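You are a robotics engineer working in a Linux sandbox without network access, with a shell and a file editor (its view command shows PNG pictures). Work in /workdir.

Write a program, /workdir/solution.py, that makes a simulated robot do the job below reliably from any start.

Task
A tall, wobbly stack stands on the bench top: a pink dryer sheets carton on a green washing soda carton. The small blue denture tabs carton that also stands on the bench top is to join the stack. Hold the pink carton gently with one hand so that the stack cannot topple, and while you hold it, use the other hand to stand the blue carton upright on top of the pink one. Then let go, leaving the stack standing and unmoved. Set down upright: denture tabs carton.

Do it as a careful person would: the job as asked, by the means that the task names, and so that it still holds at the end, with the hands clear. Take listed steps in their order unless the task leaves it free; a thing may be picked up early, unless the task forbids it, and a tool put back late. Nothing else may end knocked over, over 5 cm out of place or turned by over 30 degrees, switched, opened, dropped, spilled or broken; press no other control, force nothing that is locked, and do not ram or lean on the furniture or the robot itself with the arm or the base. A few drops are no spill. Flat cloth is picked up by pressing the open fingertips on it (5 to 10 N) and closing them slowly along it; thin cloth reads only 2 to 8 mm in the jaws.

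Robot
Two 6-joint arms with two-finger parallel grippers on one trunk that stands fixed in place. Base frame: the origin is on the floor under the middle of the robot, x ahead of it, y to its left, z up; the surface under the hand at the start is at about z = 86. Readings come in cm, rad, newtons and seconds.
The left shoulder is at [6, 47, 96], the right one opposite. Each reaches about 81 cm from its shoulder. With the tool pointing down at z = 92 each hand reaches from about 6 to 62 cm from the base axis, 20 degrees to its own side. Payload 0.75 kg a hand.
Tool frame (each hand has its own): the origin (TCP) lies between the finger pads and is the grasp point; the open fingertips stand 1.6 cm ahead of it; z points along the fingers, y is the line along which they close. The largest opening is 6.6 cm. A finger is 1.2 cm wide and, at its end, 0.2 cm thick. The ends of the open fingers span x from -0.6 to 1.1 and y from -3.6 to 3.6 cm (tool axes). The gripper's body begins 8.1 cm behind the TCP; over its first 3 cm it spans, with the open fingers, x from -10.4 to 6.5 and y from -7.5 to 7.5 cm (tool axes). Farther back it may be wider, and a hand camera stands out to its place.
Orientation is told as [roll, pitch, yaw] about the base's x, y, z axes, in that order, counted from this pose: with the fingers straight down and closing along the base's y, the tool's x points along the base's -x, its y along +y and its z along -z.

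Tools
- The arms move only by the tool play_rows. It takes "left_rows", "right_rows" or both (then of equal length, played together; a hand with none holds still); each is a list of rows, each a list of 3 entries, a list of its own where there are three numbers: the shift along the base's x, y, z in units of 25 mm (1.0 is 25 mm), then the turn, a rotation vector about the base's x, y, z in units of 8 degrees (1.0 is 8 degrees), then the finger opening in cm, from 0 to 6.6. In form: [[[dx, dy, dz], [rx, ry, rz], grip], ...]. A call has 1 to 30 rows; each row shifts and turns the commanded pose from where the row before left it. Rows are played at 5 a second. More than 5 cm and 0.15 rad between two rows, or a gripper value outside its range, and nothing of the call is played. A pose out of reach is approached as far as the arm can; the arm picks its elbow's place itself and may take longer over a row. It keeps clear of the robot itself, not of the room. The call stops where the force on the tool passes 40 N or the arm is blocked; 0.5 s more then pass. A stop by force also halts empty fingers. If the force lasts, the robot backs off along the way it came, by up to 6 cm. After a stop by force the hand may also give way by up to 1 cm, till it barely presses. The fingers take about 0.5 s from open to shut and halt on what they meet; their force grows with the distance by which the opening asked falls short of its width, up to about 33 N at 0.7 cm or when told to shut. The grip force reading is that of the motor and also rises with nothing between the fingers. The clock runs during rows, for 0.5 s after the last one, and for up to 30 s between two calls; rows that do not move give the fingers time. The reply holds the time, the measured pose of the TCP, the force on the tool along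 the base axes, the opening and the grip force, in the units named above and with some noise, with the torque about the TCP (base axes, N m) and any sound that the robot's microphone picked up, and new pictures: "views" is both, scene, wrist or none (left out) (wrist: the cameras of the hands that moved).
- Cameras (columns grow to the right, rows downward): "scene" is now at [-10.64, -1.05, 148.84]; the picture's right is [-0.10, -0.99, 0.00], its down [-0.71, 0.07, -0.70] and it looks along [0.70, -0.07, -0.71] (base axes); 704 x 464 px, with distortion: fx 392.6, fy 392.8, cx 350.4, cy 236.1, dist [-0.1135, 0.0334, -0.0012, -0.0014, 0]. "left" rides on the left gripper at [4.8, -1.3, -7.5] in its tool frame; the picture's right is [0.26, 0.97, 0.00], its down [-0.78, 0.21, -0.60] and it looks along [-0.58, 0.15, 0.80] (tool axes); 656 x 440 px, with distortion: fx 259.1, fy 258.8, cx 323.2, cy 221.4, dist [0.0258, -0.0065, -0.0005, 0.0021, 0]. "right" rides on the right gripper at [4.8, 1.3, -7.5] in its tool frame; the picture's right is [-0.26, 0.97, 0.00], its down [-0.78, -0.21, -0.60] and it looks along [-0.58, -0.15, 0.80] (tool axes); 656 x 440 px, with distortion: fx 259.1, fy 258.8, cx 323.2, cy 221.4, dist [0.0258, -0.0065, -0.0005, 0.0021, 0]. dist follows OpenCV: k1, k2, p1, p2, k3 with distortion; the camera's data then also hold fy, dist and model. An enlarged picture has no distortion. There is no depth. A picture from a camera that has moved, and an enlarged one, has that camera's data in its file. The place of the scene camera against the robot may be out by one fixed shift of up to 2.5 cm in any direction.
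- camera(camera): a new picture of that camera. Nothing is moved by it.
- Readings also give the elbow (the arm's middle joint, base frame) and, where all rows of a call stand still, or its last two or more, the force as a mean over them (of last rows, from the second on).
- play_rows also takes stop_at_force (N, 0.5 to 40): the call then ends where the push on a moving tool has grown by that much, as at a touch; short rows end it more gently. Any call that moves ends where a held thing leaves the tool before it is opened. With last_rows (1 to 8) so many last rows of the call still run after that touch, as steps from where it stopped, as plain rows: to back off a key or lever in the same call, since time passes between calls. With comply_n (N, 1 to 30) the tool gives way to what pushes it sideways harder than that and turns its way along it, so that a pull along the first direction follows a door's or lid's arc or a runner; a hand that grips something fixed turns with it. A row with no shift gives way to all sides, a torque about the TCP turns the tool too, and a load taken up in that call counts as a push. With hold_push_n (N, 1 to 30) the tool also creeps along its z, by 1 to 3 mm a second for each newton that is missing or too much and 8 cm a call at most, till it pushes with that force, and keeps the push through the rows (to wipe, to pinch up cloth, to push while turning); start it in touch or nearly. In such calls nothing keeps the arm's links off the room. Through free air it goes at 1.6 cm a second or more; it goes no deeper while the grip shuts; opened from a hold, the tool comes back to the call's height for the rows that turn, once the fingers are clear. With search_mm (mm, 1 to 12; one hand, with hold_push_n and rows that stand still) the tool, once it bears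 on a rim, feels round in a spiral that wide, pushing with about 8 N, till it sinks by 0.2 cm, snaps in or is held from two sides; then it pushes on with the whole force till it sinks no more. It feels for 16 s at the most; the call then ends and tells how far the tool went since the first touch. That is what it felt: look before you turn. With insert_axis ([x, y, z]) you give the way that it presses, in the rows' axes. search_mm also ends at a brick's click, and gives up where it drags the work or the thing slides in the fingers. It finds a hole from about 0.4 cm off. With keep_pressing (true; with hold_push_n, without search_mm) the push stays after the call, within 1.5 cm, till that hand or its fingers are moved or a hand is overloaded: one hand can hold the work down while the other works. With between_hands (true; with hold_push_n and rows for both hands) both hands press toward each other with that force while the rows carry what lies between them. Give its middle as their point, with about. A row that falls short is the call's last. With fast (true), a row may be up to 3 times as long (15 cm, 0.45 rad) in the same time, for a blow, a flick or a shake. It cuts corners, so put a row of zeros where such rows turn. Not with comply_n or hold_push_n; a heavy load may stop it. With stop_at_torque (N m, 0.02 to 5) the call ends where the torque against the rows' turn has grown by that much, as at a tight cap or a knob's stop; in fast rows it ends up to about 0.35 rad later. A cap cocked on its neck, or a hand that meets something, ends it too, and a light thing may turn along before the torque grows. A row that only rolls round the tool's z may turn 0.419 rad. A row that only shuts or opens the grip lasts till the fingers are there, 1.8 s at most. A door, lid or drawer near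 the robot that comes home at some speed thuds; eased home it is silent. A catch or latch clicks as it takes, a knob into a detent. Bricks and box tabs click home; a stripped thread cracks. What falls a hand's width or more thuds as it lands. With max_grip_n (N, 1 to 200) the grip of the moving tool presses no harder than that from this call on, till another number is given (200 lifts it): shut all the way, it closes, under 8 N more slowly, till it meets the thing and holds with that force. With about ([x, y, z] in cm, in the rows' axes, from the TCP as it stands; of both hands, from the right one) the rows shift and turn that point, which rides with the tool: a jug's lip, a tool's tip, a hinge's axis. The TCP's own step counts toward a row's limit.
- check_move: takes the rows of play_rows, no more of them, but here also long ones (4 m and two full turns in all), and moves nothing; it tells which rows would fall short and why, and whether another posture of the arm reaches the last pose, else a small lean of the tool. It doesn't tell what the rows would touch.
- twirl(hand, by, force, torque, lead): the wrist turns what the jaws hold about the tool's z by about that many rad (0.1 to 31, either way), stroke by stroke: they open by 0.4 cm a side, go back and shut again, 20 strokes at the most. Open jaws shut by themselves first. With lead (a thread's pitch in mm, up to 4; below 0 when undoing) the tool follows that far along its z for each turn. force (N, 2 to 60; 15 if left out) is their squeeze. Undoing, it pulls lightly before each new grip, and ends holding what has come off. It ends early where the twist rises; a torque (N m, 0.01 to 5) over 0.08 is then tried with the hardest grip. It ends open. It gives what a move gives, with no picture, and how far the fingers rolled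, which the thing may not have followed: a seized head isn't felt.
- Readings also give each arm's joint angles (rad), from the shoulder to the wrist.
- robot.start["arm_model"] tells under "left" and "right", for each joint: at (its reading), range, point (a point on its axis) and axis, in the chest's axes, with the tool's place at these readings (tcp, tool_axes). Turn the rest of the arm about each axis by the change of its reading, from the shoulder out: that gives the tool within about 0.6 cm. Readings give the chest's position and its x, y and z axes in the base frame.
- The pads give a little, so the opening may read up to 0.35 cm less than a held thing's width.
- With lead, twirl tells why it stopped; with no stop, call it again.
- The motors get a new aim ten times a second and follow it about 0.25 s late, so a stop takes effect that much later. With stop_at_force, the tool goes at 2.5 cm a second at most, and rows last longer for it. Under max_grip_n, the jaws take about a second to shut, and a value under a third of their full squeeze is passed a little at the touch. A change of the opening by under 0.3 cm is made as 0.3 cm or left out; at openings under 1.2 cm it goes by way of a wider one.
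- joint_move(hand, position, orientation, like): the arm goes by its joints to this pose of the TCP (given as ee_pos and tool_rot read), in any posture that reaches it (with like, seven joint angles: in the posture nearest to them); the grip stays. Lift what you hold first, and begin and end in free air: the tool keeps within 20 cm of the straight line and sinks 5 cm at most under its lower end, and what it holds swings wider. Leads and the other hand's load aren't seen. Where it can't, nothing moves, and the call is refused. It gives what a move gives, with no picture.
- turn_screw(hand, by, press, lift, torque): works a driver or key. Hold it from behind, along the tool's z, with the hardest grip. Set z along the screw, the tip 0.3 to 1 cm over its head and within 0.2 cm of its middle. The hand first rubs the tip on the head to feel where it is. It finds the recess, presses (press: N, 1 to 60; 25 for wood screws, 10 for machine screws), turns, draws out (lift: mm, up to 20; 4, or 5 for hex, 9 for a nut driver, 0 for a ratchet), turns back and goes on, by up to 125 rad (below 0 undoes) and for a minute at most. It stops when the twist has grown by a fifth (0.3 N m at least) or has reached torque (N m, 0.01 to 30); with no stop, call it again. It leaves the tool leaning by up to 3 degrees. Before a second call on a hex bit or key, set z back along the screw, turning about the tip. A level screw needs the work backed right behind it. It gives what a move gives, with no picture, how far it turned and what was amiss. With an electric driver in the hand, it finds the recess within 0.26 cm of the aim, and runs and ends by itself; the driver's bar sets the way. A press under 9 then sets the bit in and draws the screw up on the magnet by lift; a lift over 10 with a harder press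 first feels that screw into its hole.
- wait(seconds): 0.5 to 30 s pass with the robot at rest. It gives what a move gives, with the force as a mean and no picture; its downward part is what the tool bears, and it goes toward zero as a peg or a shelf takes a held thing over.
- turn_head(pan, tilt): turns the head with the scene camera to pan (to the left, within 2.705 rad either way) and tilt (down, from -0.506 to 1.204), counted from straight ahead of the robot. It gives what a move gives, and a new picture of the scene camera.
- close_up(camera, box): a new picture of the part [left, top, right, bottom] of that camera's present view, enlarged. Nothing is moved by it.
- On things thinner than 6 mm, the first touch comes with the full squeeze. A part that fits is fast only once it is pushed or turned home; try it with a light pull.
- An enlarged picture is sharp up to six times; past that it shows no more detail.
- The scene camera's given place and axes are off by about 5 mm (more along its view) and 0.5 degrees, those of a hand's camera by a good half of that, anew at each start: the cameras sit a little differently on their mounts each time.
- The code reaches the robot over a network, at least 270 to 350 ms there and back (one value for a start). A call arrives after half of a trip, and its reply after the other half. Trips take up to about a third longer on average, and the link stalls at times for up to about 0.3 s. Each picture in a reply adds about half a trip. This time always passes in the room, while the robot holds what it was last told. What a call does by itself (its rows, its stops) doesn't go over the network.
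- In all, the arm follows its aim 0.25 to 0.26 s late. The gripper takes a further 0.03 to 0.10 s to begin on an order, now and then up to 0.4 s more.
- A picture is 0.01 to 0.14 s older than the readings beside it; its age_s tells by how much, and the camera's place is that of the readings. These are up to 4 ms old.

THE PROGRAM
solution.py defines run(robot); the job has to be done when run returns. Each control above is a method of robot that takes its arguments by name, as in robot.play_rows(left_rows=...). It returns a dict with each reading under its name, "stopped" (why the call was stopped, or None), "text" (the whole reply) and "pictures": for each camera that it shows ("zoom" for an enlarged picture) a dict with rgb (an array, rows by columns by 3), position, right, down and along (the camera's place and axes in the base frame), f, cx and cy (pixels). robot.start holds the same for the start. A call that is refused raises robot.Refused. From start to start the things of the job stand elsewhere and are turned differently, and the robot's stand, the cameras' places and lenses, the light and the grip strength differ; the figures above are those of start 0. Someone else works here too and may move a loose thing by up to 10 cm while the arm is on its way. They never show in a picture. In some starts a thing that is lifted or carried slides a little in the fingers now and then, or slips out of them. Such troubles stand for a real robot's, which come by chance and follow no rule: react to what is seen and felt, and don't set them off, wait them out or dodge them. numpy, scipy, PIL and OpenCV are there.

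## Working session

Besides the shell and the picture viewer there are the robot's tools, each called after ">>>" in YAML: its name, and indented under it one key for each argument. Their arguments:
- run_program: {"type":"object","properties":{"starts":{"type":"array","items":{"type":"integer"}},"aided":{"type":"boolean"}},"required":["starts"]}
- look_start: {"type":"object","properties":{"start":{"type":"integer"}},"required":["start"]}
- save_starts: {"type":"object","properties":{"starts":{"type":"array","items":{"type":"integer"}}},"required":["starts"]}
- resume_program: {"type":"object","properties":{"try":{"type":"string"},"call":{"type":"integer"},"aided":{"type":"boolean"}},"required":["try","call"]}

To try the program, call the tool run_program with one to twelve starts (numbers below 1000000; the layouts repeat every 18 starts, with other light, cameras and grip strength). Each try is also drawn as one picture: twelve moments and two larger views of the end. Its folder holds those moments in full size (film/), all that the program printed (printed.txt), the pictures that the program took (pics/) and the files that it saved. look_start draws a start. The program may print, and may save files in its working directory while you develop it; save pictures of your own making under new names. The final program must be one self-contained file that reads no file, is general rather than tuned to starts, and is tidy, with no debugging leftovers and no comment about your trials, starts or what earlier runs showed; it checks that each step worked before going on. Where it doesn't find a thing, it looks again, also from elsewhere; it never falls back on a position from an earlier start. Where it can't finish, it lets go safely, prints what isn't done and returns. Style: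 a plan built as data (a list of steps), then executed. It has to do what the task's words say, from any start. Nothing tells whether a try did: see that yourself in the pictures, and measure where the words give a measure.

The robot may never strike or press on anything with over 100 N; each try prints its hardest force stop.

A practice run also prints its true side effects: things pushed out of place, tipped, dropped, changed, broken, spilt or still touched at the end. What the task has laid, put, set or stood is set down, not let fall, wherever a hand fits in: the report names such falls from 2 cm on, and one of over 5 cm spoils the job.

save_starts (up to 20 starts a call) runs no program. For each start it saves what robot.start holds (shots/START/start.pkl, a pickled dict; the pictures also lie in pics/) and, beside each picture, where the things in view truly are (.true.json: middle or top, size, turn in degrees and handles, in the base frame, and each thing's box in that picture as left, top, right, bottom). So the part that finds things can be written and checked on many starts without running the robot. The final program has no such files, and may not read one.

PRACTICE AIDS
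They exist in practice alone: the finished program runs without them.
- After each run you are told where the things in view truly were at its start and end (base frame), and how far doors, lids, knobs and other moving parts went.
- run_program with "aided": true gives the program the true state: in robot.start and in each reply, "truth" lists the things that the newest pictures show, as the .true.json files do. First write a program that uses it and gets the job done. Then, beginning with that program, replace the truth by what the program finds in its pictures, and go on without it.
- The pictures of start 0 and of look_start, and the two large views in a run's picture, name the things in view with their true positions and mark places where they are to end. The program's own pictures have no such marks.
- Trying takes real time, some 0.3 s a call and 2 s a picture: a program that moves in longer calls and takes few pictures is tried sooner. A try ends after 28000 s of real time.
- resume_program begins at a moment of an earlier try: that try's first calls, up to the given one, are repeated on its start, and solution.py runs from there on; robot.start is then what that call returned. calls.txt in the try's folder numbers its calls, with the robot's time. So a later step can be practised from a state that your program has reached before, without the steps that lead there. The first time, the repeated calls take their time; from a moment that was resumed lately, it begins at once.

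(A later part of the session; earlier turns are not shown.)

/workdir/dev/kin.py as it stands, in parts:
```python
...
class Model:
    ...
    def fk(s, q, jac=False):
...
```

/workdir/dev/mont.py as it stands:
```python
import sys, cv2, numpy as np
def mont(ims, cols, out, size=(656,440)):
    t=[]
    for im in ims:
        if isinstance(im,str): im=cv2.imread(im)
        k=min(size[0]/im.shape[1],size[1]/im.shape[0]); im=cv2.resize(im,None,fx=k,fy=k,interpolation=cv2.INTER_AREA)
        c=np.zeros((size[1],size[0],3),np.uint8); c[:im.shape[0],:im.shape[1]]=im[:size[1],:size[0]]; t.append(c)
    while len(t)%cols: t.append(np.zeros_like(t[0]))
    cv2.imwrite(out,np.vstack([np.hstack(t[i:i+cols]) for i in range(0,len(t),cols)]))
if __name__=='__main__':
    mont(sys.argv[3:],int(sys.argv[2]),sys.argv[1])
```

```bash
cd /workdir; cat dev/p2_vision.py; cat dev/dbg.py; cat dev/kin.py
```

```text
# ---------------------------------------------------------------- seeing cartons

INK, CARD, MIXED = 1, 0, -1


class Carton:
    """A carton's shape and print. Its x runs along the broad faces, y across them, z up."""

    STRIP = 0.12
    BROAD_INK, BROAD_CARD = 0.54, 0.42

    def __init__(self, name, size, hue, hue_slack, saturation):
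        self.name, self.half = name, np.array(size) / 2
        self.hue, self.hue_slack, self.saturation = hue, hue_slack, saturation
        self.spots = self._spots()
        self.rims = self._rims()

    def _print_at(self, axis, point):
        height = (point[2] / self.half[2] + 1) / 2
        if axis == 0:
            return INK if height > self.STRIP else CARD
        if axis == 1 and height > self.BROAD_CARD:
            return INK if height > self.BROAD_INK else MIXED
        return CARD

    def _spots(self):
        """Points spread over the faces, with their normals and what is printed there."""
        rows = []
        for axis, sign in itertools.product(range(3), (-1, 1)):
            normal = sign * np.eye(3)[axis]
            others = [k for k in range(3) if k != axis]
            grids = [np.linspace(-0.88, 0.88, int(2 * self.half[k])) for k in others]
            for shares in itertools.product(*grids):
                point = normal * self.half
                point[others] = self.half[others] * shares
                rows.append((point, normal, self._print_at(axis, point)))
        return [np.array(column) for column in zip(*rows)]

    def _rims(self):
        """Points on each face's border: tangent, way inward, own and neighbour normal and print."""
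        rows = []
        for axis, across in itertools.permutations(range(3), 2):
            run = 3 - axis - across
            tangent = np.eye(3)[run]
            for sign, end in itertools.product((-1, 1), repeat=2):
                normal, beyond = sign * np.eye(3)[axis], end * np.eye(3)[across]
                for share in np.linspace(-0.92, 0.92, max(12, int(4 * self.half[run]))):
                    point = (normal + beyond + share * tangent) * self.half
                    rows.append((point, tangent, -beyond, normal, beyond,
                                 self._print_at(axis, point), self._print_at(across, point)))
                    if axis == 0 and across == 2 and end < 0:
                        above = point + UP * 2 * self.half[2] * self.STRIP
                        rows.append((above, tangent, UP, normal, normal, INK, CARD))
        return [np.array(column) for column in zip(*rows)]


PINK = Carton("pink carton", (10.5, 5.5, 15.0), hue=335, hue_slack=30, saturation=0.22)
GREEN = Carton("green carton", (10.5, 5.5, 15.0), hue=120, hue_slack=40, saturation=0.35)
BLUE = Carton("blue carton", (7.8, 4.5, 10.5), hue=220, hue_slack=22, saturation=0.38)

Sighting = namedtuple("Sighting", "pose support match")


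class View:
    """One picture, with its camera and the part of it that the fingers hide."""

    def __init__(self, picture, camera=None):
        self.rgb = cv2.GaussianBlur(np.asarray(picture["rgb"], np.float32) / 255, (0, 0), 0.8)
        self.hsv = cv2.cvtColor(self.rgb, cv2.COLOR_RGB2HSV)
        self.size = np.array(self.rgb.shape[1::-1])
        self.focal = np.array([picture["f"], picture.get("fy", picture["f"])])
        self.centre = np.array([picture["cx"], picture["cy"]])
        self.dist = np.array(picture.get("dist", np.zeros(5)), float)
        self.camera = self.stated_camera(picture) if camera is None else camera
        self.free = np.ones(self.rgb.shape[:2], np.float32)

    @staticmethod
    def stated_camera(picture):
        axes = np.column_stack([picture["right"], picture["down"], picture["along"]])
        return pose(picture["position"], Rotation.from_matrix(axes).as_matrix())

    def pixels(self, points):
        local = (points - self.camera[:3, 3]) @ self.camera[:3, :3]
        depth = np.maximum(local[..., 2], 0.3)
        x, y = np.clip(local[..., 0] / depth, -2, 2), np.clip(local[..., 1] / depth, -2, 2)
        k1, k2, p1, p2, k3 = self.dist
        r2 = x * x + y * y
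        radial = 1 + r2 * (k1 + r2 * (k2 + r2 * k3))
        bent = np.stack([x * radial + 2 * p1 * x * y + p2 * (r2 + 2 * x * x),
                         y * radial + 2 * p2 * x * y + p1 * (r2 + 2 * y * y)], -1)
        return bent * self.focal + self.centre

    def at_height(self, pixel, z):
        """The point of the level plane z that shows at this pixel."""
        flat = ((np.array(pixel) - self.centre) / self.focal).reshape(1, 1, 2)
        ray = self.camera[:3, :3] @ np.append(cv2.undistortPoints(flat, np.eye(3), self.dist), 1)
        return self.camera[:3, 3] + ray * (z - self.camera[2, 3]) / min(ray[2], -0.05)

    @staticmethod
    def read(layer, pixels):
        """A layer's values at rows of pixels; zero outside the picture."""
        pixels = pixels.astype(np.float32)
        return cv2.remap(layer, pixels[..., 0], pixels[..., 1], cv2.INTER_LINEAR)

    def ink(self, carton):
        """How much each pixel looks like the carton's colour, from 0 to 1."""
        hue, saturation, value = cv2.split(self.hsv)
        off = np.abs((hue - carton.hue + 180) % 360 - 180)
        return (ramp(off, carton.hue_slack, 0.6 * carton.hue_slack) * ramp(value * saturation, 0.04, 0.08)
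                * ramp(saturation, 0.6 * carton.saturation, 1.2 * carton.saturation))

    def card(self):
        """How much each pixel looks like bare white card, from 0 to 1."""
        return ramp(self.hsv[..., 1], 0.45, 0.05) * ramp(self.hsv[..., 2], 0.12, 0.3)

    def edges(self, points, tangents, inward, likeness, reach):
        """Seek across projected edges for the step at which likeness falls off outward.

        Gives the edge pixels, their outward normals, and which were in view and which were found.
        """
        at = self.pixels(points)
        along = unit(self.pixels(points + 0.01 * tangents) - at)
        out = along[:, ::-1] * (1, -1)
        out *= np.where(((self.pixels(points + 0.01 * inward) - at) * out).sum(1) > 0, -1, 1)[:, None]
        steps = np.arange(-reach - 3, reach + 3.1, 0.5)
        line = at[:, None] + out[:, None] * steps[:, None]
        colour = sum(self.read(self.rgb, line + k * along[:, None]) for k in (-2, 0, 2)) / 3
        slope = np.linalg.norm(colour[:, 7:-5] - colour[:, 5:-7], axis=2)
        like, free = likeness(line), self.read(self.free, line) > 0.99
        clear = free[:, :-12] & free[:, 12:]
        score = slope * ramp(like[:, :-12] - like[:, 12:], 0.1, 0.6) * clear
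        score *= 1 - 0.5 * (steps[6:-6] / reach) ** 2
        each = np.arange(len(at))
        best = score.argmax(1)
        found = score[each, best] > 0.008
        for _ in range(3):
            best = np.clip(best, 1, slope.shape[1] - 2)
            best = best + np.argmax([slope[each, best + k] for k in (-1, 0, 1)], 0) - 1
        best = np.clip(best, 1, slope.shape[1] - 2)
        a, b, c = (slope[each, best + k] for k in (-1, 0, 1))
        offset = steps[6:-6][best] + 0.5 * np.clip(0.5 * (a - c) / np.minimum(a - 2 * b + c, -1e-6), -1, 1)
        shown = clear[:, clear.shape[1] // 2]
        return at + out * offset[:, None], out, shown, found & shown


class Finder:
    """Fits a carton's pose to one view: coarsely by its colours, then finely by its edges."""

    def __init__(self, view, carton):
        self.view, self.carton = view, carton
        self.ink, self.card = view.ink(carton), view.card()

    def layers(self, box):
        """Ink with its lettering closed over, and card, both softened to suit the carton's size."""
        per_cm = self.view.focal[0] / apart(box, self.view.camera)
        side = 2 * int(np.clip(0.45 * per_cm, 1, 7)) + 1
        closed = cv2.morphologyEx(self.ink, cv2.MORPH_CLOSE, np.ones((side, side), np.uint8))
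        return [cv2.GaussianBlur(layer, (0, 0), min(0.2 * per_cm, 5)) for layer in (closed, self.card)]

    def match(self, boxes, layers):
        """For each pose, how well the colours in the picture agree with it, 1 at best."""
        view, boxes = self.view, np.array(boxes)
        axes, places = boxes[:, :3, :3], boxes[:, None, :3, 3]
        eye = (view.camera[:3, 3] - places) @ axes

        def mean(layer, points, weights, blind):
            pixels = view.pixels(points @ axes.transpose(0, 2, 1) + places)
            weights = weights * view.read(view.free, pixels)
            return ((view.read(layer, pixels) * weights).sum(1) + 2 * blind) / (weights.sum(1) + 2)

        points, normals, printed = self.carton.spots
        shown = np.maximum((unit(eye - points) * normals).sum(2), 0)
        rim, _, _, own, other, own_print, _ = (column[::2] for column in self.carton.rims)
        border = (((eye - rim) * own).sum(2) > 0) & (((eye - rim) * other).sum(2) <= 0)
        sight = unit(rim - eye)
        away = unit(own + other - sight * (sight * (own + other)).sum(2, keepdims=True))
        ink, card = layers
        return (0.75 * mean(ink, points, shown * (printed == INK), 0.3)
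                + 0.25 * mean(card - ink, points, shown * (printed == CARD), 0.5)
                - 0.6 * mean(ink, rim + 0.7 * away, border * (own_print == INK), 0.2))

    def coarse(self, guess, spread):
        """Search round a guess; spread gives the likely error of its place and its turn."""
        layers, random = self.layers(guess), np.random.default_rng(0)
        middle, scatter = np.zeros(6), np.diag(np.square(spread))
        for _ in range(6):
            trials = random.multivariate_normal(middle, scatter, 160)
            trials[0] = middle
            boxes = np.tile(guess, (len(trials), 1, 1))
            boxes[:, :3, :3] = turn(trials[:, 3:]) @ guess[:3, :3]
            boxes[:, :3, 3] += trials[:, :3]
            scores = self.match(boxes, layers) - 0.003 * np.square(trials / spread).sum(1)
            best = trials[np.argsort(-scores)[:20]]
            middle, scatter = best.mean(0), 0.75 * np.cov(best.T) + 0.25 * scatter
        return nudged(guess, middle[:3], middle[3:])

    def _edges(self, box, reach):
        points, tangents, inward, own, other, own_print, other_print = self.carton.rims
        sight = carry(inverse(box), self.view.camera[:3, 3]) - points
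        two_tone = (own_print == INK) & (other_print == CARD)
        use = ((sight * own).sum(1) > 0) & (own_print != MIXED) & (((sight * other).sum(1) <= 0) | two_tone)
        inked, axes = own_print[use] == INK, box[:3, :3].T

        def likeness(line):
            return np.where(inked[:, None], self.view.read(self.ink, line), self.view.read(self.card, line))

        return (points[use], inked) + self.view.edges(
            carry(box, points[use]), tangents[use] @ axes, inward[use] @ axes, likeness, reach)

    def fine(self, box, guess, spread):
        """Pull a pose onto the edges in the picture, held loosely to the guess."""
        for reach in (12, 8, 5, 3, 2):
            points, inked, edge, out, shown, found = self._edges(box, reach)
            if found.sum() < 15:
                return Sighting(box, 0.0, 0.0)

            def misses(step):
                moved = nudged(box, step[:3], step[3:])
                gaps = ((self.view.pixels(carry(moved, points)) - edge) * out).sum(1) * found
                drift = np.concatenate([moved[:3, 3] - guess[:3, 3], turn_between(guess, moved)])
                return gaps, drift / spread

            def softened(step):
                gaps, drift = misses(step)
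                scale = reach / 4
                return np.concatenate([np.sign(gaps) * scale * np.sqrt(np.log1p((gaps / scale) ** 2)),
                                       0.5 * reach * drift])

            step = least_squares(softened, np.zeros(6), x_scale=[1, 1, 1, 0.1, 0.1, 0.1], max_nfev=12).x
            near = found & (np.abs(misses(step)[0]) < 1.2)
            box = nudged(box, step[:3], step[3:])
        weights = np.where(inked, 1.0, 0.5) * shown
        return Sighting(box, (weights * near).sum() / (weights.sum() + 5), self.match([box], self.layers(box))[0])

    def fit(self, guess, spread):
        """The best of several fits, since a face seen edge-on can trap a single one."""
        spread = np.array(spread, float)
        rough = self.coarse(guess, spread)
        sight = unit(self.view.camera[:3, 3] - rough[:3, 3])
        front = rough[:3, 3] + sight * np.min(self.carton.half / np.maximum(np.abs(sight @ rough[:3, :3]), 1e-6))
        fits = []
        for vector in (turn_between(rough, guess), np.zeros(3), UP * 4 * DEG, -UP * 4 * DEG):
            start = pose(front, turn(vector)) @ pose(-front) @ rough
            fits.append(self.fine(start, guess, spread))
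        return max(fits, key=lambda fit: fit.support + fit.match)


# ---------------------------------------------------------------- seeing the fingers

def finger_outline(opening, side):
    """A finger in its tool frame: two tip corners and the ways the edges run back from them."""
    return (np.array([0.875, side * (opening / 2 + 0.03), 1.72]), np.array([0.182, side * 0.49, -1]),
            np.array([-0.15, side * (opening / 2 + 0.01), 1.72]), np.array([-0.348, side * 0.093, -1]))


def hide_fingers(view, hand, opening):
    for side in (-1, 1):
        near, near_way, far, far_way = finger_outline(opening, side)
        runs = np.linspace(0, 6, 7)[:, None]
        outline = np.vstack([(near + runs * near_way)[::-1], far + 1.3 * runs * far_way,
                             far + 8 * far_way + (0, 6 * side, 0)])
        corners = [np.round(view.pixels(carry(hand, outline))).astype(np.int32)]
        cv2.fillPoly(view.free, corners, 0)
        cv2.polylines(view.free, corners, True, 0, 5)


def calibrate_mount(picture, mount):
    """Correct a hand camera's pose in the tool frame by where the open fingers show. None if they don't."""
    view = View(picture, mount)
    dark = ramp(view.hsv[..., 2], 0.45, 0.1)
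    rows = []
    for side in (-1, 1):
        near, near_way, far, far_way = finger_outline(OPEN, side)
        inside = (near + far) / 2 + 0.75 * (near_way + far_way)
        for start, way, shares in ((near, near_way, np.linspace(0.3, 2.5, 12)),
                                   (near, far - near, np.linspace(0.25, 0.75, 5)),
                                   (far, far_way, np.linspace(0.3, 5, 20))):
            rows += [(start + share * way, way, inside - start) for share in shares]
    points, tangents, inward = (np.array(column) for column in zip(*rows))
    spread, error = np.array([0.25, 0.25, 0.3, 0.2 * DEG, 0.2 * DEG, 0.2 * DEG]), np.zeros(6)
    for reach in (26, 14, 8, 4, 2):
        edge, out, _, found = view.edges(points, tangents, inward, lambda line: view.read(dark, line), reach)

        def misses(trial):
            view.camera = nudged(mount, trial[:3], trial[3:])
            return np.concatenate([((view.pixels(points) - edge) * out).sum(1) * found, 0.5 * trial / spread])

        error = least_squares(misses, error, x_scale=spread, loss="soft_l1", f_scale=reach / 6).x
        near = found & (np.abs(misses(error)[:len(points)]) < 1)
    return view.camera if min(half.mean() for half in np.split(near, 2)) > 0.6 else None

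import sys,pickle
src=open('/workdir/dev/p1_base.py').read()+open('/workdir/dev/p2_vision.py').read()
exec(src)
from mont import mont
np.set_printoptions(precision=2,suppress=True,linewidth=200)
def draw(view,carton,box,im=None):
    im=(view.rgb[:,:,::-1]*255).astype(np.uint8).copy() if im is None else im
    f=Finder(view,carton); pts,inked,edge,out,shown,found=f._edges(box,2)
    u=view.pixels(carry(box,pts)); g=np.abs(((u-edge)*out).sum(1))<1.2
    for a,s,fo,ok in zip(u,shown,found,g):
        cv2.circle(im,tuple(int(round(x)) for x in a),1,(0,255,0) if fo and ok else (0,0,255) if s else (255,0,255),-1)
    return im
def tpose(t): return standing(np.array(t['centre'])+[0,0,0.05*(t['size'][2]==10.5 and t['centre'][2]==91.2)],t['yaw']*DEG)
def hand(r,side): return pose(r[side+'_ee_pos'],Rotation.from_euler('xyz',r[side+'_tool_rot']).as_matrix()@TOOL_DOWN)
def mount_of(st,side): return calibrate_mount(st['pictures'][side],inverse(hand(st,side))@View.stated_camera(st['pictures'][side]))
import numpy as np
from scipy.spatial.transform import Rotation as Rot
R0 = np.diag([-1.0, 1.0, -1.0])
def rot_of(rpy): return Rot.from_euler('xyz', rpy).as_matrix() @ R0
def rpy_of(R): return Rot.from_matrix(R @ R0).as_euler('xyz')
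def rv(v): return Rot.from_rotvec(v).as_matrix()
def vr(R): return Rot.from_matrix(R).as_rotvec()
def aim(az, dip, cam_up):
    z = np.array([np.cos(az)*np.cos(dip), np.sin(az)*np.cos(dip), -np.sin(dip)])
    x = np.array([np.cos(az)*np.sin(dip), np.sin(az)*np.sin(dip), np.cos(dip)]) * (1 if cam_up else -1)
    return np.column_stack([x, np.cross(z, x), z])
class Model:
    def __init__(s, start, side):
        m = start['arm_model'][side]
        s.at = np.array(m['at']); s.rng = np.array(m['range'])
        s.pt = np.array(m['point']) + start['chest position']; s.ax = np.array(m['axis'])
        s.tcp = np.array(m['tcp']) + start['chest position']; s.R = np.array(m['tool_axes']).T
        s.idx = [0,1,3,4,5,6]
    def fk(s, q, jac=False):
        R = np.eye(3); t = np.zeros(3); P=[]; A=[]
        for i in s.idx:
            a = s.ax[i]/np.linalg.norm(s.ax[i])
            P.append(R@s.pt[i]+t); A.append(R@a)
            Ri = rv(a*(q[i]-s.at[i]))
            t = t + R@(s.pt[i]-Ri@s.pt[i]); R = R@Ri
        p = R@s.tcp+t
        if jac:
            return p, R@s.R, np.array([np.r_[np.cross(a,p-o),a] for o,a in zip(P,A)]).T, P
        return p, R@s.R
    def ik(s, p, R, q):
        q = np.array(q,float)
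        for _ in range(60):
            p0,Rc,J,P = s.fk(q,True)
            e = np.r_[p-p0, 20*vr(R@Rc.T)]; J = J*np.array([1,1,1,20,20,20])[:,None]
            if np.linalg.norm(e)<1e-3: break
            dq = J.T@np.linalg.solve(J@J.T+0.3*np.eye(6), e)
            dq *= min(1, 0.3/np.abs(dq).max())
            q[s.idx]+=dq; q=np.clip(q,s.rng[:,0],s.rng[:,1])
        return q, np.linalg.norm(e)
    def path(s, q, p, R, n=20):
        p0,Rc = s.fk(q); w=vr(R@Rc.T); worst=0; step=0
        for k in range(1,n+1):
            q2,e = s.ik(p0+(p-p0)*k/n, rv(w*k/n)@Rc, q); worst=max(worst,e); step=max(step,np.abs(q2-q).max()); q=q2
        return q,worst,step
```

```bash
cd /workdir; cat dev/ex1.py; cat dev/ex2.py; cat dev/t9.py; python3 -c "
import pickle,numpy as np
s=pickle.load(open('shots/0/start.pkl','rb'))
print(s['arm_model']); print(s['text'])
"; cat shots/0/pics/000_scene.true.json | head -60
```

```text
import pickle
LOG=[]
def rec(tag, r, show=False):
    LOG.append((tag, r))
    if show: print('----',tag); print(r['text'])
    return r
class Arm:
    def __init__(s, robot, side):
        s.robot=robot; s.side=side
        s.p=np.array(robot.start[side+'_ee_pos']); s.R=rot_of(robot.start[side+'_tool_rot']); s.g=6.6
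    def go(s, p, R=None, step=2.5, hold=2, tag='', show=False, **kw):
        p=np.array(p,float); R=s.R if R is None else R
        w=vr(R@s.R.T); n=int(max(1,np.ceil(np.linalg.norm(p-s.p)/step),np.ceil(np.linalg.norm(w)/0.12)))
        rows=[[list((p-s.p)/n/2.5), list(np.degrees(w)/n/8), s.g]]*n+[[[0,0,0],[0,0,0],s.g]]*hold
        rows=[[[float(a) for a in r[0]],[float(a) for a in r[1]],float(r[2])] for r in rows]
        while rows:
            r=s.robot.play_rows(**{s.side+'_rows':rows[:30]}, **(kw if len(rows)<=30 else {})); rows=rows[30:]
        s.p=p; s.R=R
        rec(tag,r,show)
        print(tag, s.side, 't',r['time_s'],'cmd',p.round(2),'err',(np.array(r[s.side+'_ee_pos'])-p).round(2),'rot err deg',np.degrees(vr(rot_of(r[s.side+'_tool_rot'])@R.T)).round(2),'F',r[s.side+'_contact_force'],r['stopped'])
        return r
def run(robot):
    rad=np.radians
    print([k for k in robot.start])
    T={t['name']:t for t in robot.start['truth']} if isinstance(robot.start['truth'],list) else None
    rec('start',robot.start)
    pink=np.array(T['dryer sheets box']['centre']); blue=np.array(T['denture tabs box']['centre'])
    print(T['denture tabs box']); b=[458, 228, 503, 291]; rec('zoom blue',robot.close_up(camera='scene',box=[b[0]-30,b[1]-15,b[2]+30,b[3]+15]),True)
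    b=[277, 144, 348, 237]; rec('zoom pink',robot.close_up(camera='scene',box=[b[0]-60,b[1]-15,b[2]+60,b[3]+70]))
    L=Arm(robot,'left'); Rr=Arm(robot,'right')
    L.go([pink[0],pink[1]+22,116],aim(rad(-90),rad(10),False),tag='Ldn far',views='both',show=True)
    for i in range(2): L.go(L.p,tag='still')
    L.go([pink[0],pink[1]+14,110],tag='Ldn 14',views='both')
    L.go([pink[0],pink[1]+9,110],tag='Ldn 9',views='both')
    L.go([pink[0],pink[1]+22,120],tag='back')
    L.go(L.p,aim(rad(-90),rad(10),False)@rv([0,0,-1.5]) if False else rv(np.array([0,-np.cos(rad(10)),-np.sin(rad(10))])*-1.57)@L.R,tag='half',views='both')
    L.go(L.p,aim(rad(-90),rad(10),True),tag='Lup far',views='both')
    L.go([pink[0],pink[1]+14,112],tag='Lup 14',views='both')
    L.go([pink[0],pink[1]+9,112],tag='Lup 9',views='both')
    for d in ([0.1,0,0],[0.1,0,0],[0.1,0,0],[0.1,0,0],[0.1,0,0],[0.1,0,0],[-0.1,0,0],[-0.1,0,0],[-0.1,0,0],[-0.1,0,0],[-0.1,0,0],[-0.1,0,0],[-0.1,0,0],[-0.1,0,0],[-0.1,0,0],[-0.1,0,0]):
        L.go(L.p+d,tag='nudge',views='wrist')
    Rr.go([pink[0],pink[1]-22,124],aim(rad(90),rad(15),False),tag='Rdn far',views='both')
    rec('zoomR',robot.close_up(camera='scene',box=[352,0,704,232]))
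    Rr.go([pink[0],pink[1]-4,124],tag='Rdn over',views='both')
    pickle.dump(LOG,open('log.pkl','wb'))
import pickle
LOG=[]
np.set_printoptions(precision=1,suppress=True,linewidth=200)
class Arm:
    def __init__(s, robot, side):
        s.robot=robot; s.side=side; s.m=Model(robot.start,side)
        s.p=np.array(robot.start[side+'_ee_pos']); s.R=rot_of(robot.start[side+'_tool_rot']); s.g=6.6
        s.q=np.array(robot.start[side+'_joint angles']); s.qc=s.q.copy()
    def note(s,r,tag):
        q=np.array(r[s.side+'_joint angles']); s.qc,_=s.m.ik(s.p,s.R,q)
        qm,_=s.m.ik(np.array(r[s.side+'_ee_pos']),rot_of(r[s.side+'_tool_rot']),q)
        print(f'{tag:10s}',s.side[0],r['time_s'],'lag',((s.qc-q)*1000)[s.m.idx],'moved',((q-s.q)*1000)[s.m.idx],'q-ik',((q-qm)*1000)[s.m.idx],r['stopped'] or '')
        s.q=q; LOG.append((tag,s.side,r,s.qc.copy(),s.p.copy(),s.R.copy()))
    def go(s, p, R=None, step=2.5, hold=1, tag='', n=1, **kw):
        p=np.array(p,float); R=s.R if R is None else R
        w=vr(R@s.R.T); n=int(max(n,np.ceil(np.linalg.norm(p-s.p)/step),np.ceil(np.linalg.norm(w)/0.12)))
        rows=[[list((p-s.p)/n/2.5), list(np.degrees(w)/n/8), s.g]]*n+[[[0,0,0],[0,0,0],s.g]]*hold
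        rows=[[[float(a) for a in r[0]],[float(a) for a in r[1]],float(r[2])] for r in rows]
        while rows:
            r=s.robot.play_rows(**{s.side+'_rows':rows[:30]}, **(kw if len(rows)<=30 else {})); rows=rows[30:]
        s.p=p; s.R=R; s.note(r,tag); return r
    def dq(s,d,**kw):
        q=s.qc.copy(); q[s.m.idx]+=np.array(d)/1000; s.go(*s.m.fk(q),**kw)
def run(robot):
    rad=np.radians
    T={t['name']:t for t in robot.start['truth']}
    LOG.append(('start',None,robot.start))
    pink=np.array(T['dryer sheets box']['centre']); blue=np.array(T['denture tabs box']['centre'])
    L=Arm(robot,'left'); Rr=Arm(robot,'right')
    for a in (L,Rr):
        a.go(a.p,tag='zero')
        for g in (3.3,0,6.6):
            a.g=g; r=a.go(a.p,tag=f'grip{g}',hold=5,views='wrist'); print(r[a.side+'_grip_width'],r[a.side+'_grip_force'])
    L.go([pink[0],pink[1]+22,116],aim(rad(-90),rad(10),False),tag='far',views='wrist')
    L.go([pink[0],pink[1]+15,110],tag='15',views='wrist')
    for t in (1,3,10,20): L.note(robot.wait(seconds=t),f'wait{t}')
    for k in range(2):
        for sg in (1,-1):
            for i in range(5): L.dq(sg*np.array([4,-12,12,6,6,6]),tag=f'step{sg}',n=2,**({'views':'wrist'} if i==4 else {}))
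    for t in (3,10): L.note(robot.wait(seconds=t),f'wait{t}')
    L.go([pink[0],pink[1]+10,110],tag='10',views='wrist')
    Rr.go([pink[0],pink[1]-22,124],aim(rad(90),rad(10),False),tag='Rfar',views='wrist')
    Rr.go([pink[0],pink[1]-16,114],tag='R16',views='wrist')
    for sg in (1,-1,1):
        for i in range(5): Rr.dq(sg*np.array([4,-12,12,6,6,6]),tag=f'step{sg}',n=2,**({'views':'wrist'} if i==4 else {}))
    pickle.dump(LOG,open('log.pkl','wb'))
from dbg import *
for f,idx in (('003_start0',1),('004_start1',2),('004_start4',2)):
    LOG=pickle.load(open(f'../runs/{f}/log.pkl','rb')); st=LOG[0][idx]
    T=tpose({t['name']:t for t in st['truth']}['dryer sheets box'])
    M={side:mount_of(st,side) for side in ('left','right')}
    for it in LOG[1:]:
        r=it[idx]
        for side in ('left','right'):
            if side not in r['pictures'] or it[0] not in ('Ldn 14','Ldn 9','15','step-1','10','R16'): continue
            H=hand(r,side); v=View(r['pictures'][side],H@M[side]); hide_fingers(v,H,6.6); F=Finder(v,PINK); S=F.fit(T,(2,2,2,0.07,0.07,0.07))
            pts,inked,edge,out,shown,found=F._edges(S.pose,4)
            for free in (0,1):
                def res(x):
                    P=pts.copy(); P[:,2]+=x[6]*DEG*P[:,1]*free; P[:,1]*=1+x[7]*free/100
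                    return np.r_[((v.pixels(carry(nudged(S.pose,x[:3],x[3:6]*DEG),P))-edge)*out).sum(1)*found,0.01*x]
                x=least_squares(res,np.zeros(8),loss='soft_l1',f_scale=0.3); B=nudged(S.pose,x.x[:3],x.x[3:6]*DEG)
                true=T@inverse(B)@H
                print(f[4:],f'{it[0]:8s}',side[0],'free' if free else '    ',true[:3,3]-H[:3,3],turn_between(H,true)/DEG,'shear,aspect',x.x[6:],'cost',round(x.cost,1))
{'left': {'at': [0.00175, -0.33615, 0.0, 1.58424, -0.00087, 1.90049, 0.00227], 'range': [[-3.05433, 3.05433], [-1.81514, 1.22173], [0.0, 0.0], [0.03491, 3.10669], [-3.05433, 3.05433], [-1.8326, 2.19911], [-3.05433, 3.05433]], 'point': [[6.0, 47.0, -4.81], [6.0, 47.0, 0.0], [6.0, 47.0, 0.0], [1.73, 47.01, 30.29], [20.69, 46.98, 36.63], [30.18, 46.96, 39.8], [30.1, 46.97, 29.33]], 'axis': [[0.0, 0.0, -1.0], [0.0017, 1.0, 0.0], [0.0, 0.0, 0.0], [0.0017, 1.0, 0.0], [-0.9484, 0.0016, -0.3172], [0.0014, 1.0, 0.0009], [0.0069, -0.0009, 1.0]], 'slides': [False, False, False, False, False, False, False], 'tcp': [30.05, 46.98, 19.83], 'tool_axes': [[-1.0, -0.0017, 0.0061], [-0.0017, 1.0, 0.0009], [-0.0061, 0.0009, -1.0]]}, 'right': {'at': [-0.00017, -0.33598, 0.0, 1.58371, 0.00157, 1.90084, -0.00349], 'range': [[-3.05433, 3.05433], [-1.81514, 1.22173], [0.0, 0.0], [0.03491, 3.10669], [-3.05433, 3.05433], [-1.8326, 2.19911], [-3.05433, 3.05433]], 'point': [[6.0, -47.0, -4.8], [6.0, -47.0, 0.0], [6.0, -47.0, 0.0], [1.73, -47.0, 30.29], [20.7, -47.0, 36.63], [30.18, -47.01, 39.81], [30.11, -46.99, 29.33]], 'axis': [[0.0, 0.0, 1.0], [0.0002, 1.0, 0.0], [0.0, 0.0, 0.0], [0.0002, 1.0, 0.0], [0.9483, -0.0002, 0.3174], [-0.0003, 1.0, 0.0015], [-0.007, 0.0015, -1.0]], 'slides': [False, False, False, False, False, False, False], 'tcp': [30.05, -46.98, 19.83], 'tool_axes':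 [[-1.0, -0.0031, 0.0062], [-0.0031, 1.0, 0.0015], [-0.0062, 0.0015, -1.0]]}}
time_s: 0.0
left_ee_pos: [30.05, 46.99, 115.83]
left_tool_rot: [0.002, 0.007, 0.002]
left_contact_force: [-0.6, 0.2, -0.8]
left_torque: [0.01, -0.05, -0.02]
left_grip_width: 6.6
left_grip_force: 0.0
left_joint angles: [0.002, -0.337, 0.0, 1.585, -0.002, 1.901, 0.002]
left_elbow: [1.69, 47.01, 126.3]
right_ee_pos: [30.06, -46.99, 115.84]
right_tool_rot: [0.002, 0.007, 0.004]
right_contact_force: [0.3, -0.7, -0.6]
right_torque: [0.01, -0.01, 0.02]
right_grip_width: 6.6
right_grip_force: 0.0
right_joint angles: [0.0, -0.337, 0.0, 1.583, 0.002, 1.901, -0.003]
right_elbow: [1.69, -46.98, 126.3]
chest position: [0.02, -0.0, 95.99]
chest axes: [[1.0, 0.0, 0.0], [0.0, 1.0, 0.0], [0.0, 0.0, 1.0]]
head pan, tilt: [-0.105, 0.791]
{"time_s": 0.0, "things": [{"name": "dryer sheets box", "centre": [41.0, 0.0, 108.5], "size": [10.5, 5.5, 15.0], "yaw": -90.0, "tilt": 0, "foot_top_z": [101.0, 116.0], "box": [277, 144, 348, 237]}, {"name": "denture tabs box", "centre": [37.6, -32.0, 91.2], "size": [7.8, 4.5, 10.5], "yaw": 178.0, "tilt": 0, "foot_top_z": [86.0, 96.5], "box": [458, 228, 503, 291]}, {"name": "toothbrush head", "centre": [58.8, -58.0, 104.9], "size": [1.5, 1.8, 7.8], "yaw": -90.0, "tilt": 0, "foot_top_z": [101.0, 108.8], "box": [558, 125, 579, 157]}, {"name": "hair colour box", "centre": [35.0, 25.0, 91.2], "size": [7.8, 4.5, 10.5], "yaw": -90.0, "tilt": 0, "foot_top_z": [86.0, 96.5], "box": [157, 264, 218, 320]}, {"name": "ultraviolet steriliser box start button", "centre": [52.8, 40.9, 91.2], "handles": [[52.8, 40.9, 91.4]], "moves": "slides", "axis": [0.0, 0.0, -1.0], "now": -0.0, "shut_open": [0.0, 0.3], "box": [127, 229, 138, 237]}, {"name": "ultraviolet steriliser box lid", "centre": [54.9, 54.0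, 91.7], "handles": [[49.2, 54.0, 91.6]], "moves": "turns", "axis": [0.0, 1.0, 0.0], "pivot": [60.1, 54.0, 91.2], "now": -0.0, "shut_open": [0.0, 100.0], "box": [22, 210, 129, 250]}, {"name": "electric toothbrush power button", "centre": [57.4, -58.0, 96.5], "handles": [[57.2, -58.0, 96.5]], "moves": "slides", "axis": [1.0, 0.0, 0.0], "now": -0.0, "shut_open": [0.0, 0.3]}, {"name": "ultraviolet steriliser box", "centre": [55.0, 51.6, 88.5], "size": [26.2, 10.0, 5.0], "yaw": -90.0, "tilt": 0, "foot_top_z": [86.0, 91.0], "box": [27, 213, 157, 265]}, {"name": "electric toothbrush", "centre": [59.0, -58.0, 93.5], "size": [3.0, 3.0, 15.0], "yaw": -90.0, "tilt": 0, "foot_top_z": [86.0, 101.0], "box": [535, 154, 567, 207]}, {"name": "bench jug", "centre": [57.5, -30.0, 93.2], "size": [17.3, 12.0, 14.5], "yaw": 0.0, "tilt": 0, "foot_top_z": [86.0, 100.5], "handles": [[65.5, -30.0, 94.0]], "box": [420, 150, 480, 232]}, {"name": "brush washer pad", "centre": [57.0, 28.0, 89.3], "moves": "turns", "axis": [0.0, 0.0, 1.0], "pivot": [57.0, 28.0, 89.3], "now": 0.0, "shut_open": [0.0, 360.0], "box": [179, 210, 210, 224]}, {"name": "brush washer", "centre": [57.0, 26.5, 89.8], "size": [13.7, 10.3, 7.5], "yaw": -90.0, "tilt": 0, "foot_top_z": [86.0, 93.5], "box": [167, 193, 235, 247]}]}
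```

View /workdir/start0/pics/000_scene.png

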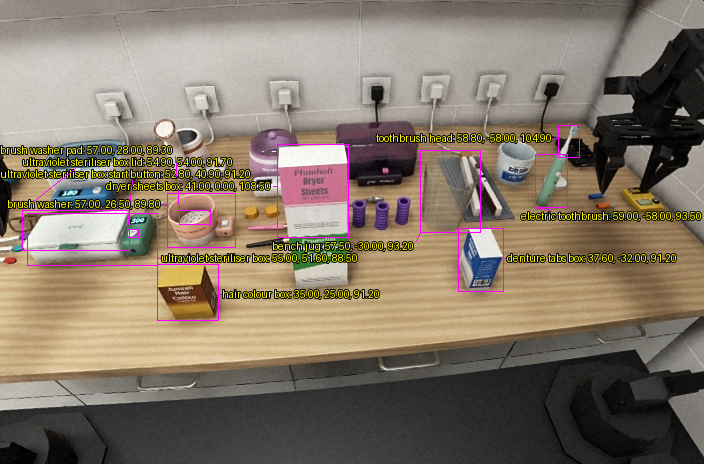

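```bash
cd /workdir/dev; cat > t10.py <<'EOF'
from dbg import *
from kin import *
for f in ('004_start1','004_start4'):
    LOG=pickle.load(open(f'../runs/{f}/log.pkl','rb')); st=LOG[0][2]
    for side in ('left','right'):
        m=Model(st,side); X=[];Y=[]
        for it in LOG[1:]:
            if it[1]!=side: continue
            r=it[2]; q=np.array(r[side+'_joint angles']); p,R,J,P=m.fk(q,True)
            F=np.r_[np.array(r[side+'_contact_force'])/100, r[side+'_torque']]
            X.append((it[3]-q)[m.idx]); Y.append(J.T@F)
        X=np.array(X)[4:];Y=np.array(Y)[4:]
        print(f,side)
        for j in range(6):
            a=np.polyfit(X[:,j],Y[:,j],1); print('  j',j,'kp',round(-a[0],1),'zero lag mrad',round(-a[1]/a[0]*1000,1),'res',np.std(Y[:,j]-np.polyval(a,X[:,j])).round(3),'tau range',Y[:,j].min().round(2),Y[:,j].max().round(2))
EOF
python3 t10.py; sed -n 1,60p ../runs/004_start1/printed.txt | cut -c1-150
```

```text
004_start1 left
  j 0 kp 441.4 zero lag mrad -0.8 res 2.201 tau range -3.69 3.5
  j 1 kp 121.8 zero lag mrad -13.5 res 0.458 tau range -1.91 3.23
  j 2 kp 230.2 zero lag mrad -6.0 res 0.927 tau range -2.34 3.18
  j 3 kp -186.3 zero lag mrad -4.7 res 0.793 tau range -1.81 1.06
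  j 4 kp 417.4 zero lag mrad -2.7 res 1.624 tau range -3.63 2.98
  j 5 kp 2.9 zero lag mrad -0.6 res 0.037 tau range -0.08 0.05
004_start1 right
  j 0 kp 683.0 zero lag mrad -2.9 res 1.455 tau range -4.05 3.36
  j 1 kp 114.6 zero lag mrad -13.0 res 0.551 tau range -2.54 3.43
  j 2 kp 169.6 zero lag mrad -8.2 res 1.423 tau range -2.32 2.79
  j 3 kp -46.3 zero lag mrad -5.7 res 0.675 tau range -1.29 0.95
  j 4 kp 217.0 zero lag mrad -0.0 res 2.106 tau range -3.81 3.11
  j 5 kp 14.4 zero lag mrad 0.7 res 0.049 tau range -0.13 0.14
004_start4 left
  j 0 kp 567.4 zero lag mrad -0.3 res 2.111 tau range -4.03 3.48
  j 1 kp 121.5 zero lag mrad -13.4 res 0.498 tau range -2.62 3.16
  j 2 kp 273.5 zero lag mrad -4.5 res 0.787 tau range -2.69 3.2
  j 3 kp -217.9 zero lag mrad -4.2 res 0.892 tau range -1.55 1.2
  j 4 kp 379.9 zero lag mrad -3.4 res 1.655 tau range -3.63 3.1
  j 5 kp 7.7 zero lag mrad 3.2 res 0.048 tau range -0.09 0.1
004_start4 right
  j 0 kp 344.3 zero lag mrad -6.2 res 2.225 tau range -3.7 2.92
  j 1 kp 120.7 zero lag mrad -7.5 res 0.527 tau range -2.52 2.89
  j 2 kp 285.9 zero lag mrad -12.1 res 0.707 tau range -2.5 3.01
  j 3 kp -139.7 zero lag mrad -7.2 res 0.585 tau range -1.35 1.01
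  j 4 kp 333.7 zero lag mrad 3.9 res 1.411 tau range -3.46 2.94
  j 5 kp 9.8 zero lag mrad 1.7 res 0.055 tau range -0.12 0.1
zero       l 1.1 lag [ 1.7 -1.7  1.6 -0.1 -1.6  0.3] moved [0. 0. 0. 0. 0. 0.] q-ik [-1.7  0.5 -0.6  0.1 -0.2 -0.3] 
grip3.3    l 3.4 lag [-0.3 -1.7  1.6 -0.1 -1.6  0.3] moved [2. 0. 0. 0. 0. 0.] q-ik [ 0.3  0.8 -0.8  0.1 -0.2 -0.3] 
3.3 0.1
grip0      l 5.8 lag [-0.3 -1.7  1.6 -0.1 -2.6  0.3] moved [0. 0. 0. 0. 1. 0.] q-ik [-0.1  0.6  0.1  0.1  0.1 -0.7] 
0.0 20.8
grip6.6    l 8.9 lag [-0.3 -1.7  1.6 -0.1 -2.6  0.3] moved [0. 0. 0. 0. 0. 0.] q-ik [-0.1  0.6  0.1  0.1  0.1 -0.7] 
6.57 0.0
zero       r 10.3 lag [ 0.9 -1.3  2.  -2.  -3.2 -1.7] moved [0. 0. 0. 2. 1. 0.] q-ik [ 1.2  1.  -1.7 -0.1  1.3  0.1] 
grip3.3    r 12.6 lag [ 0.9 -1.3  2.  -2.  -2.2 -1.7] moved [ 0.  0.  0.  0. -1.  0.] q-ik [ 1.6  0.5 -1.6 -0.1  0.7  0.5] 
3.3 0.0
grip0      r 15.0 lag [ 0.9 -1.3  2.  -2.  -2.2 -1.7] moved [0. 0. 0. 0. 0. 0.] q-ik [ 1.6  0.4 -1.2 -0.1  0.4  0.5] 
0.0 21.4
grip6.6    r 17.7 lag [ 2.9 -1.3  2.  -2.  -2.2 -1.7] moved [-2.  0.  0.  0.  0.  0.] q-ik [-0.4  0.4 -1.2 -0.1  0.4  0.5] 
6.57 0.1
far        l 22.3 lag [  5.6  -1.3 -24.5  -1.4  -0.1   3.1] moved [    1.   490.    33.  1403.  -370. -1744.] q-ik [-0.5 -0.8  0.4 -2.1 -0.2  0.5] 
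15         l 24.3 lag [ 1.5 -3.1  3.7 -1.9 -7.4 -8.4] moved [ 177.   75.   77.   67. -183. -143.] q-ik [ 0.4 -1.9  2.6 -0.1 -1.6  0.5] 
wait1      l 26.4 lag [ 1.5 -3.1  3.7 -1.9 -7.4 -8.4] moved [0. 0. 0. 0. 0. 0.] q-ik [-0.3 -1.9 -0.4 -0.7  1.4  1.3] 
wait3      l 30.2 lag [ 1.4 -5.1  2.7 -3.9 -7.4 -8.4] moved [0. 2. 1. 2. 0. 0.] q-ik [ 0.1 -1.6  0.8  1.6 -1.   0.4] 
wait10     l 41.1 lag [-0.5 -7.2 -1.2 -3.9 -5.4 -8.4] moved [ 2.  2.  4.  0. -2.  0.] q-ik [ 0.5 -1.1  0.4 -0.8 -0.4  2.2] 
wait20     l 62.1 lag [ -0.5 -10.2  -1.2  -4.9  -4.4  -6.4] moved [ 0.  3.  0.  1. -1. -2.] q-ik [ 0.1 -0.6  0.2  0.8  0.4 -1.1] 
step1      l 63.5 lag [  0.5 -22.2  -3.2  -4.9   1.6  -0.4] moved [ 3.  0. 14.  6.  0.  0.] q-ik [-0.2 -1.5  1.1 -0.1 -0.4  1. ] 
step1      l 65.1 lag [  2.5 -34.2  -1.2  -5.9  -0.4   3.6] moved [ 2.  0. 10.  7.  8.  2.] q-ik [ 0.2 -0.9 -1.3 -1.1 -0.2  1.7] 
step1      l 66.5 lag [  1.5 -34.2  -0.2  -4.9   1.6   6.6] moved [  5. -12.  11.   5.   4.   3.] q-ik [-1.  -0.2 -0.7 -0.8  1.7 -0.3] 
step1      l 68.0 lag [  2.5 -37.2   2.8  -5.9   0.6   5.6] moved [ 3. -9.  9.  7.  7.  7.] q-ik [-0.6 -1.   2.1  1.8 -0.5 -2.2] 
step1      l 69.5 lag [  0.5 -39.2   0.8  -6.9   3.6   4.6] moved [  6. -10.  14.   7.   3.   7.] q-ik [-0.9 -0.8  2.9  0.4 -1.4  0.7] 
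step-1     l 71.1 lag [ -4.5 -25.2  -9.2 -12.9  -4.4  -1.4] moved [ 1. -2. -2.  0.  2.  0.] q-ik [-0.3 -1.4  0.7  1.5  1.3 -0.9] 
step-1     l 72.6 lag [ -7.5 -13.2 -16.2  -9.9  -3.4   2.6] moved [ -1.   0.  -5.  -9.  -7. -10.] q-ik [ 0.5 -0.3  0.2 -1.2  1.5  1.7] 
step-1     l 74.1 lag [ -4.5  -1.2 -12.2  -5.9  -6.4   1.6] moved [ -7.   0. -16. -10.  -3.  -5.] q-ik [ 0.6 -2.8  2.2 -0.2 -0.6  0.8] 
step-1     l 75.6 lag [ -6.5  -7.2 -15.2 -11.9  -8.4   2.6] moved [-2. 18. -9.  0. -4. -7.] q-ik [0.2 0.  0.3 0.7 0.5 0.2] 
step-1     l 77.1 lag [ -1.5  -5.2 -13.2  -6.9  -7.4   2.6] moved [ -9.  10. -14. -11.  -7.  -6.] q-ik [-1.3 -0.6  0.6  1.4 -1.7 -1.5] 
step1      l 78.8 lag [  2.5 -17.2  -1.2  -2.9  -1.4   4.6] moved [0. 0. 0. 2. 0. 4.] q-ik [-1.2  0.3 -0.4  0.8  1.4  0.3] 
step1      l 80.4 lag [  1.5 -29.2   1.8   1.1   2.6   5.6] moved [5. 0. 9. 2. 2. 5.] q-ik [-0.2 -0.7  1.7  1.  -0.3 -0.8] 
step1      l 81.8 lag [ -0.5 -38.2   3.8  -0.9   1.6  -0.4] moved [ 6. -3. 10.  8.  7. 12.] q-ik [-0.1  1.2  0.2  0.1  0.7 -0.7] 
step1      l 83.3 lag [ -1.5 -30.2  -5.2  -1.9   4.6   5.6] moved [  5. -20.  21.   7.   3.   0.] q-ik [-0.6 -1.3  0.5  0.1  1.   0.2] 
step1      l 84.7 lag [ -0.5 -35.2  -0.2  -2.9   3.6   2.5] moved [ 3. -7.  7.  7.  7.  9.] q-ik [-0.4  0.7 -0.7  0.1  1.2  0.2] 
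step-1     l 86.5 lag [ -3.5 -22.2 -12.2  -8.9  -4.4  -0.5] moved [-1. -1.  0.  0.  2. -3.] q-ik [ 0.5 -0.1 -0.5 -0.6  1.3  1.2] 
step-1     l 88.2 lag [ -1.5 -10.2 -16.2  -7.9  -8.4   0.5] moved [-6.  0. -8. -7. -2. -7.] q-ik [-0.3 -0.4  1.7 -0.4 -0.7  0.9] 
step-1     l 89.7 lag [ -2.5  -3.2 -12.2  -3.9  -7.4  -1.5] moved [ -3.   5. -16. -10.  -7.  -4.] q-ik [-0.5 -1.2  1.5 -0.5 -1.2  0.6] 
step-1     l 91.1 lag [ -1.5  -3.2 -17.2  -9.9 -10.4   4.5] moved [ -5.  12.  -7.   0.  -3. -12.] q-ik [ 0.7  1.4 -0.3  0.5  1.4 -0.3] 
step-1     l 92.5 lag [ -3.5  -0.2 -17.2  -8.9  -0.4   2.5] moved [ -2.   9. -12.  -7. -16.  -4.] q-ik [-0.1 -1.1  0.6 -0.9 -1.7  1.5] 
wait3      l 96.6 lag [ -3.5  -0.2 -15.2  -8.9  -0.4   2.5] moved [ 0.  0. -2.  0.  0.  0.] q-ik [ 0.  -0.7  0.9  0.8  1.5 -0.4] 
wait10     l 107.4 lag [ -1.5  -3.2 -11.2  -6.9   1.6   2.5] moved [-2.  3. -4. -2. -2.  0.] q-ik [-0.9 -0.5 -0.  -1.  -0.5  0.5] 
10         l 109.1 lag [  1.2  -5.3 -13.1  -5.7  -3.2   7.4] moved [ 115.   39.  -52.   31. -104.   23.] q-ik [-0.7 -0.3  0.4  0.3  0.9 -0.1] 
Rfar       r 113.7 lag [ -4.5   3.7 -18.8   4.1  14.4  -2.6] moved [  259.   520.  -286.  1361.  -573. -1416.] q-ik [ 0.9 -1.9  3.   0.9 -2.6 -1.5] 
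R16        r 115.9 lag [  1.3   7.4 -15.7  -4.9  -1.2   5.4] moved [ 129.   79.  214.  107. -166. -297.] q-ik [ 0.6 -1.6  2.1  0.4 -2.7 -0.6] 
step1      r 117.6 lag [ 0.3 -5.6 -3.7 -3.9  4.8  7.4] moved [5. 1. 0. 5. 0. 4.] q-ik [ 1.1 -0.3 -1.2 -0.  -0.1  0.7] 
step1      r 119.1 lag [  1.3 -17.6   2.3  -1.9   6.8   1.4] moved [ 3.  0.  6.  4.  4. 12.] q-ik [-1.3  0.5 -1.4  0.7  1.2  0.4] 
step1      r 120.6 lag [  1.3 -29.6  -2.7  -5.9   7.8   3.4] moved [ 4.  0. 17. 10.  5.  4.] q-ik [-0.1 -0.5  1.   1.3 -1.   0. ] 
step1      r 122.0 lag [  0.3 -38.6  -1.7  -4.9   9.8   8.3] moved [ 5. -3. 11.  5.  4.  1.] q-ik [-0.2  1.5 -1.2  0.3  1.3 -1.8] 
step1      r 123.5 lag [ -0.7 -41.6   2.4  -2.9   3.7   7.3] moved [ 5. -9.  8.  4. 12.  7.] q-ik [ 0.2 -1.6 -0.2 -0.8 -0.4  0.2] 
step-1     r 125.1 lag [ -3.7 -29.6  -9.6  -8.9  -2.3   1.3] moved [-1.  0.  0.  0.  0.  0.] q-ik [ 0.6  1.3 -1.6 -0.1  2.2 -0.6] 
step-1     r 126.6 lag [ -3.7 -17.6 -11.6  -7.9  -4.3  -1.7] moved [ -4.   0. -10.  -7.  -4.  -3.] q-ik [ 0.6  0.2  1.1  1.7 -1.8 -1.2] 
step-1     r 128.1 lag [ -4.7  -5.6 -18.6 -11.9  -0.3   4.3] moved [ -3.   0.  -5.  -2. -10. -12.] q-ik [ 0.4  0.6 -1.3 -1.   1.3  0.6] 
step-1     r 129.6 lag [-6.7 -4.6 -7.6 -7.9 -1.3 -2.7] moved [ -2.  11. -23. -10.  -5.   1.] q-ik [ 0.2 -0.  -1.3  0.5  1.5  0. ] 
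step-1     r 131.1 lag [-6.7 -4.6 -7.6 -6.9 -3.3 -3.7] moved [ -4.  12. -12.  -7.  -4.  -5.] q-ik [-0.6  0.3 -1.5 -1.1 -0.3  1.1] 
step1      r 132.7 lag [ -2.7 -18.6  -2.6  -5.9   2.7   4.3] moved [ 0.  2.  7.  5.  0. -2.] q-ik [-0.1  1.4 -0.   0.   1.2 -0.7] 
step1      r 134.2 lag [ -0.7 -30.6   1.4   0.1   6.7   3.3] moved [2. 0. 8. 0. 2. 7.] q-ik [-0.1  1.3 -1.  -0.6 -0.8  0.3] 
step1      r 135.7 lag [ -0.7 -36.6  -4.6  -2.9   9.7   9.3] moved [ 4. -6. 18.  9.  3.  0.] q-ik [ 0.5  0.1 -1.7  0.4  0.1  0.6] 
step1      r 137.1 lag [  0.3 -36.6  -6.6  -1.9   9.7   8.3] moved [  3. -12.  14.   5.   6.   7.] q-ik [ 0.3  1.6 -1.7 -1.   2.5 -0. ] 
step1      r 138.6 lag [  2.3 -38.6   2.4   1.1   3.7   1.3] moved [  2. -10.   3.   3.  12.  13.] q-ik [ 1.  -1.1  0.7 -0.3 -3.2  0.2] 
```

```bash
cd /workdir; ls runs/003_start0/film runs/003_start0/*.png; python3 - <<'EOF'
import json
for s in range(18):
    T={t['name']:t for t in json.load(open(f'shots/{s}/pics/000_scene.true.json'))['things']}
    b=T['denture tabs box'];p=T['dryer sheets box']
    print(s,p['centre'][:2],b['centre'][:2],b['yaw'],T.get('hair colour box',{}).get('centre'),T.get('bench jug',{}).get('centre'))
EOF
python3 dev/mont.py v/a.png 2 runs/003_start0/film/*0[3]*.* runs/003_start0/film/*11*.* 2>&1 | tail -1
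```

```text
runs/003_start0/film.png

runs/003_start0/film:
00_0s.png
01_5s.png
02_13s.png
03_20s.png
04_24s.png
05_27s.png
06_35s.png
07_41s.png
08_48s.png
09_54s.png
10_63s.png
11_63s.png
0 [41.0, 0.0] [37.6, -32.0] 178.0 [35.0, 25.0, 91.2] [57.5, -30.0, 93.2]
1 [46.0, 5.0] [52.6, -9.9] -171.0 [40.0, 30.0, 91.2] [62.5, -25.0, 93.2]
2 [41.0, 5.0] [44.0, -15.8] 88.0 [35.0, 30.0, 91.2] [57.5, -25.0, 93.2]
3 [41.0, 5.0] [33.0, -25.1] -178.0 [35.0, 30.0, 91.2] [57.5, -25.0, 93.2]
4 [41.0, 5.0] [36.9, -15.8] -43.0 [35.0, 30.0, 91.2] [57.5, -25.0, 93.2]
5 [41.0, 5.0] [28.6, -24.2] 0.0 [35.0, 30.0, 91.2] [57.5, -25.0, 93.2]
6 [41.0, 5.0] [35.4, -8.8] 47.0 [35.0, 30.0, 91.2] [57.5, -25.0, 93.2]
7 [46.0, 5.0] [47.1, -22.9] -175.0 [40.0, 30.0, 91.2] [62.5, -25.0, 93.2]
8 [41.0, 5.0] [44.3, -13.2] -154.0 [35.0, 30.0, 91.2] [57.5, -25.0, 93.2]
9 [41.0, 5.0] [33.0, -7.0] -15.0 [35.0, 30.0, 91.2] [57.5, -25.0, 93.2]
10 [41.0, 5.0] [30.9, -21.2] 74.0 [35.0, 30.0, 91.2] [57.5, -25.0, 93.2]
11 [41.0, 5.0] [33.0, -20.6] -129.0 [35.0, 30.0, 91.2] [57.5, -25.0, 93.2]
12 [41.0, 5.0] [41.6, -21.8] 96.0 [35.0, 30.0, 91.2] [57.5, -25.0, 93.2]
13 [41.0, 0.0] [43.5, -23.8] 81.0 [35.0, 25.0, 91.2] [57.5, -30.0, 93.2]
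14 [41.0, 5.0] [38.1, -7.4] 104.0 [35.0, 30.0, 91.2] [57.5, -25.0, 93.2]
15 [46.0, 0.0] [38.9, -24.2] 127.0 [40.0, 25.0, 91.2] [62.5, -30.0, 93.2]
16 [41.0, 5.0] [35.8, -7.3] 74.0 [35.0, 30.0, 91.2] [57.5, -25.0, 93.2]
17 [41.0, 5.0] [31.9, -2.2] -54.0 [35.0, 30.0, 91.2] [57.5, -25.0, 93.2]
```

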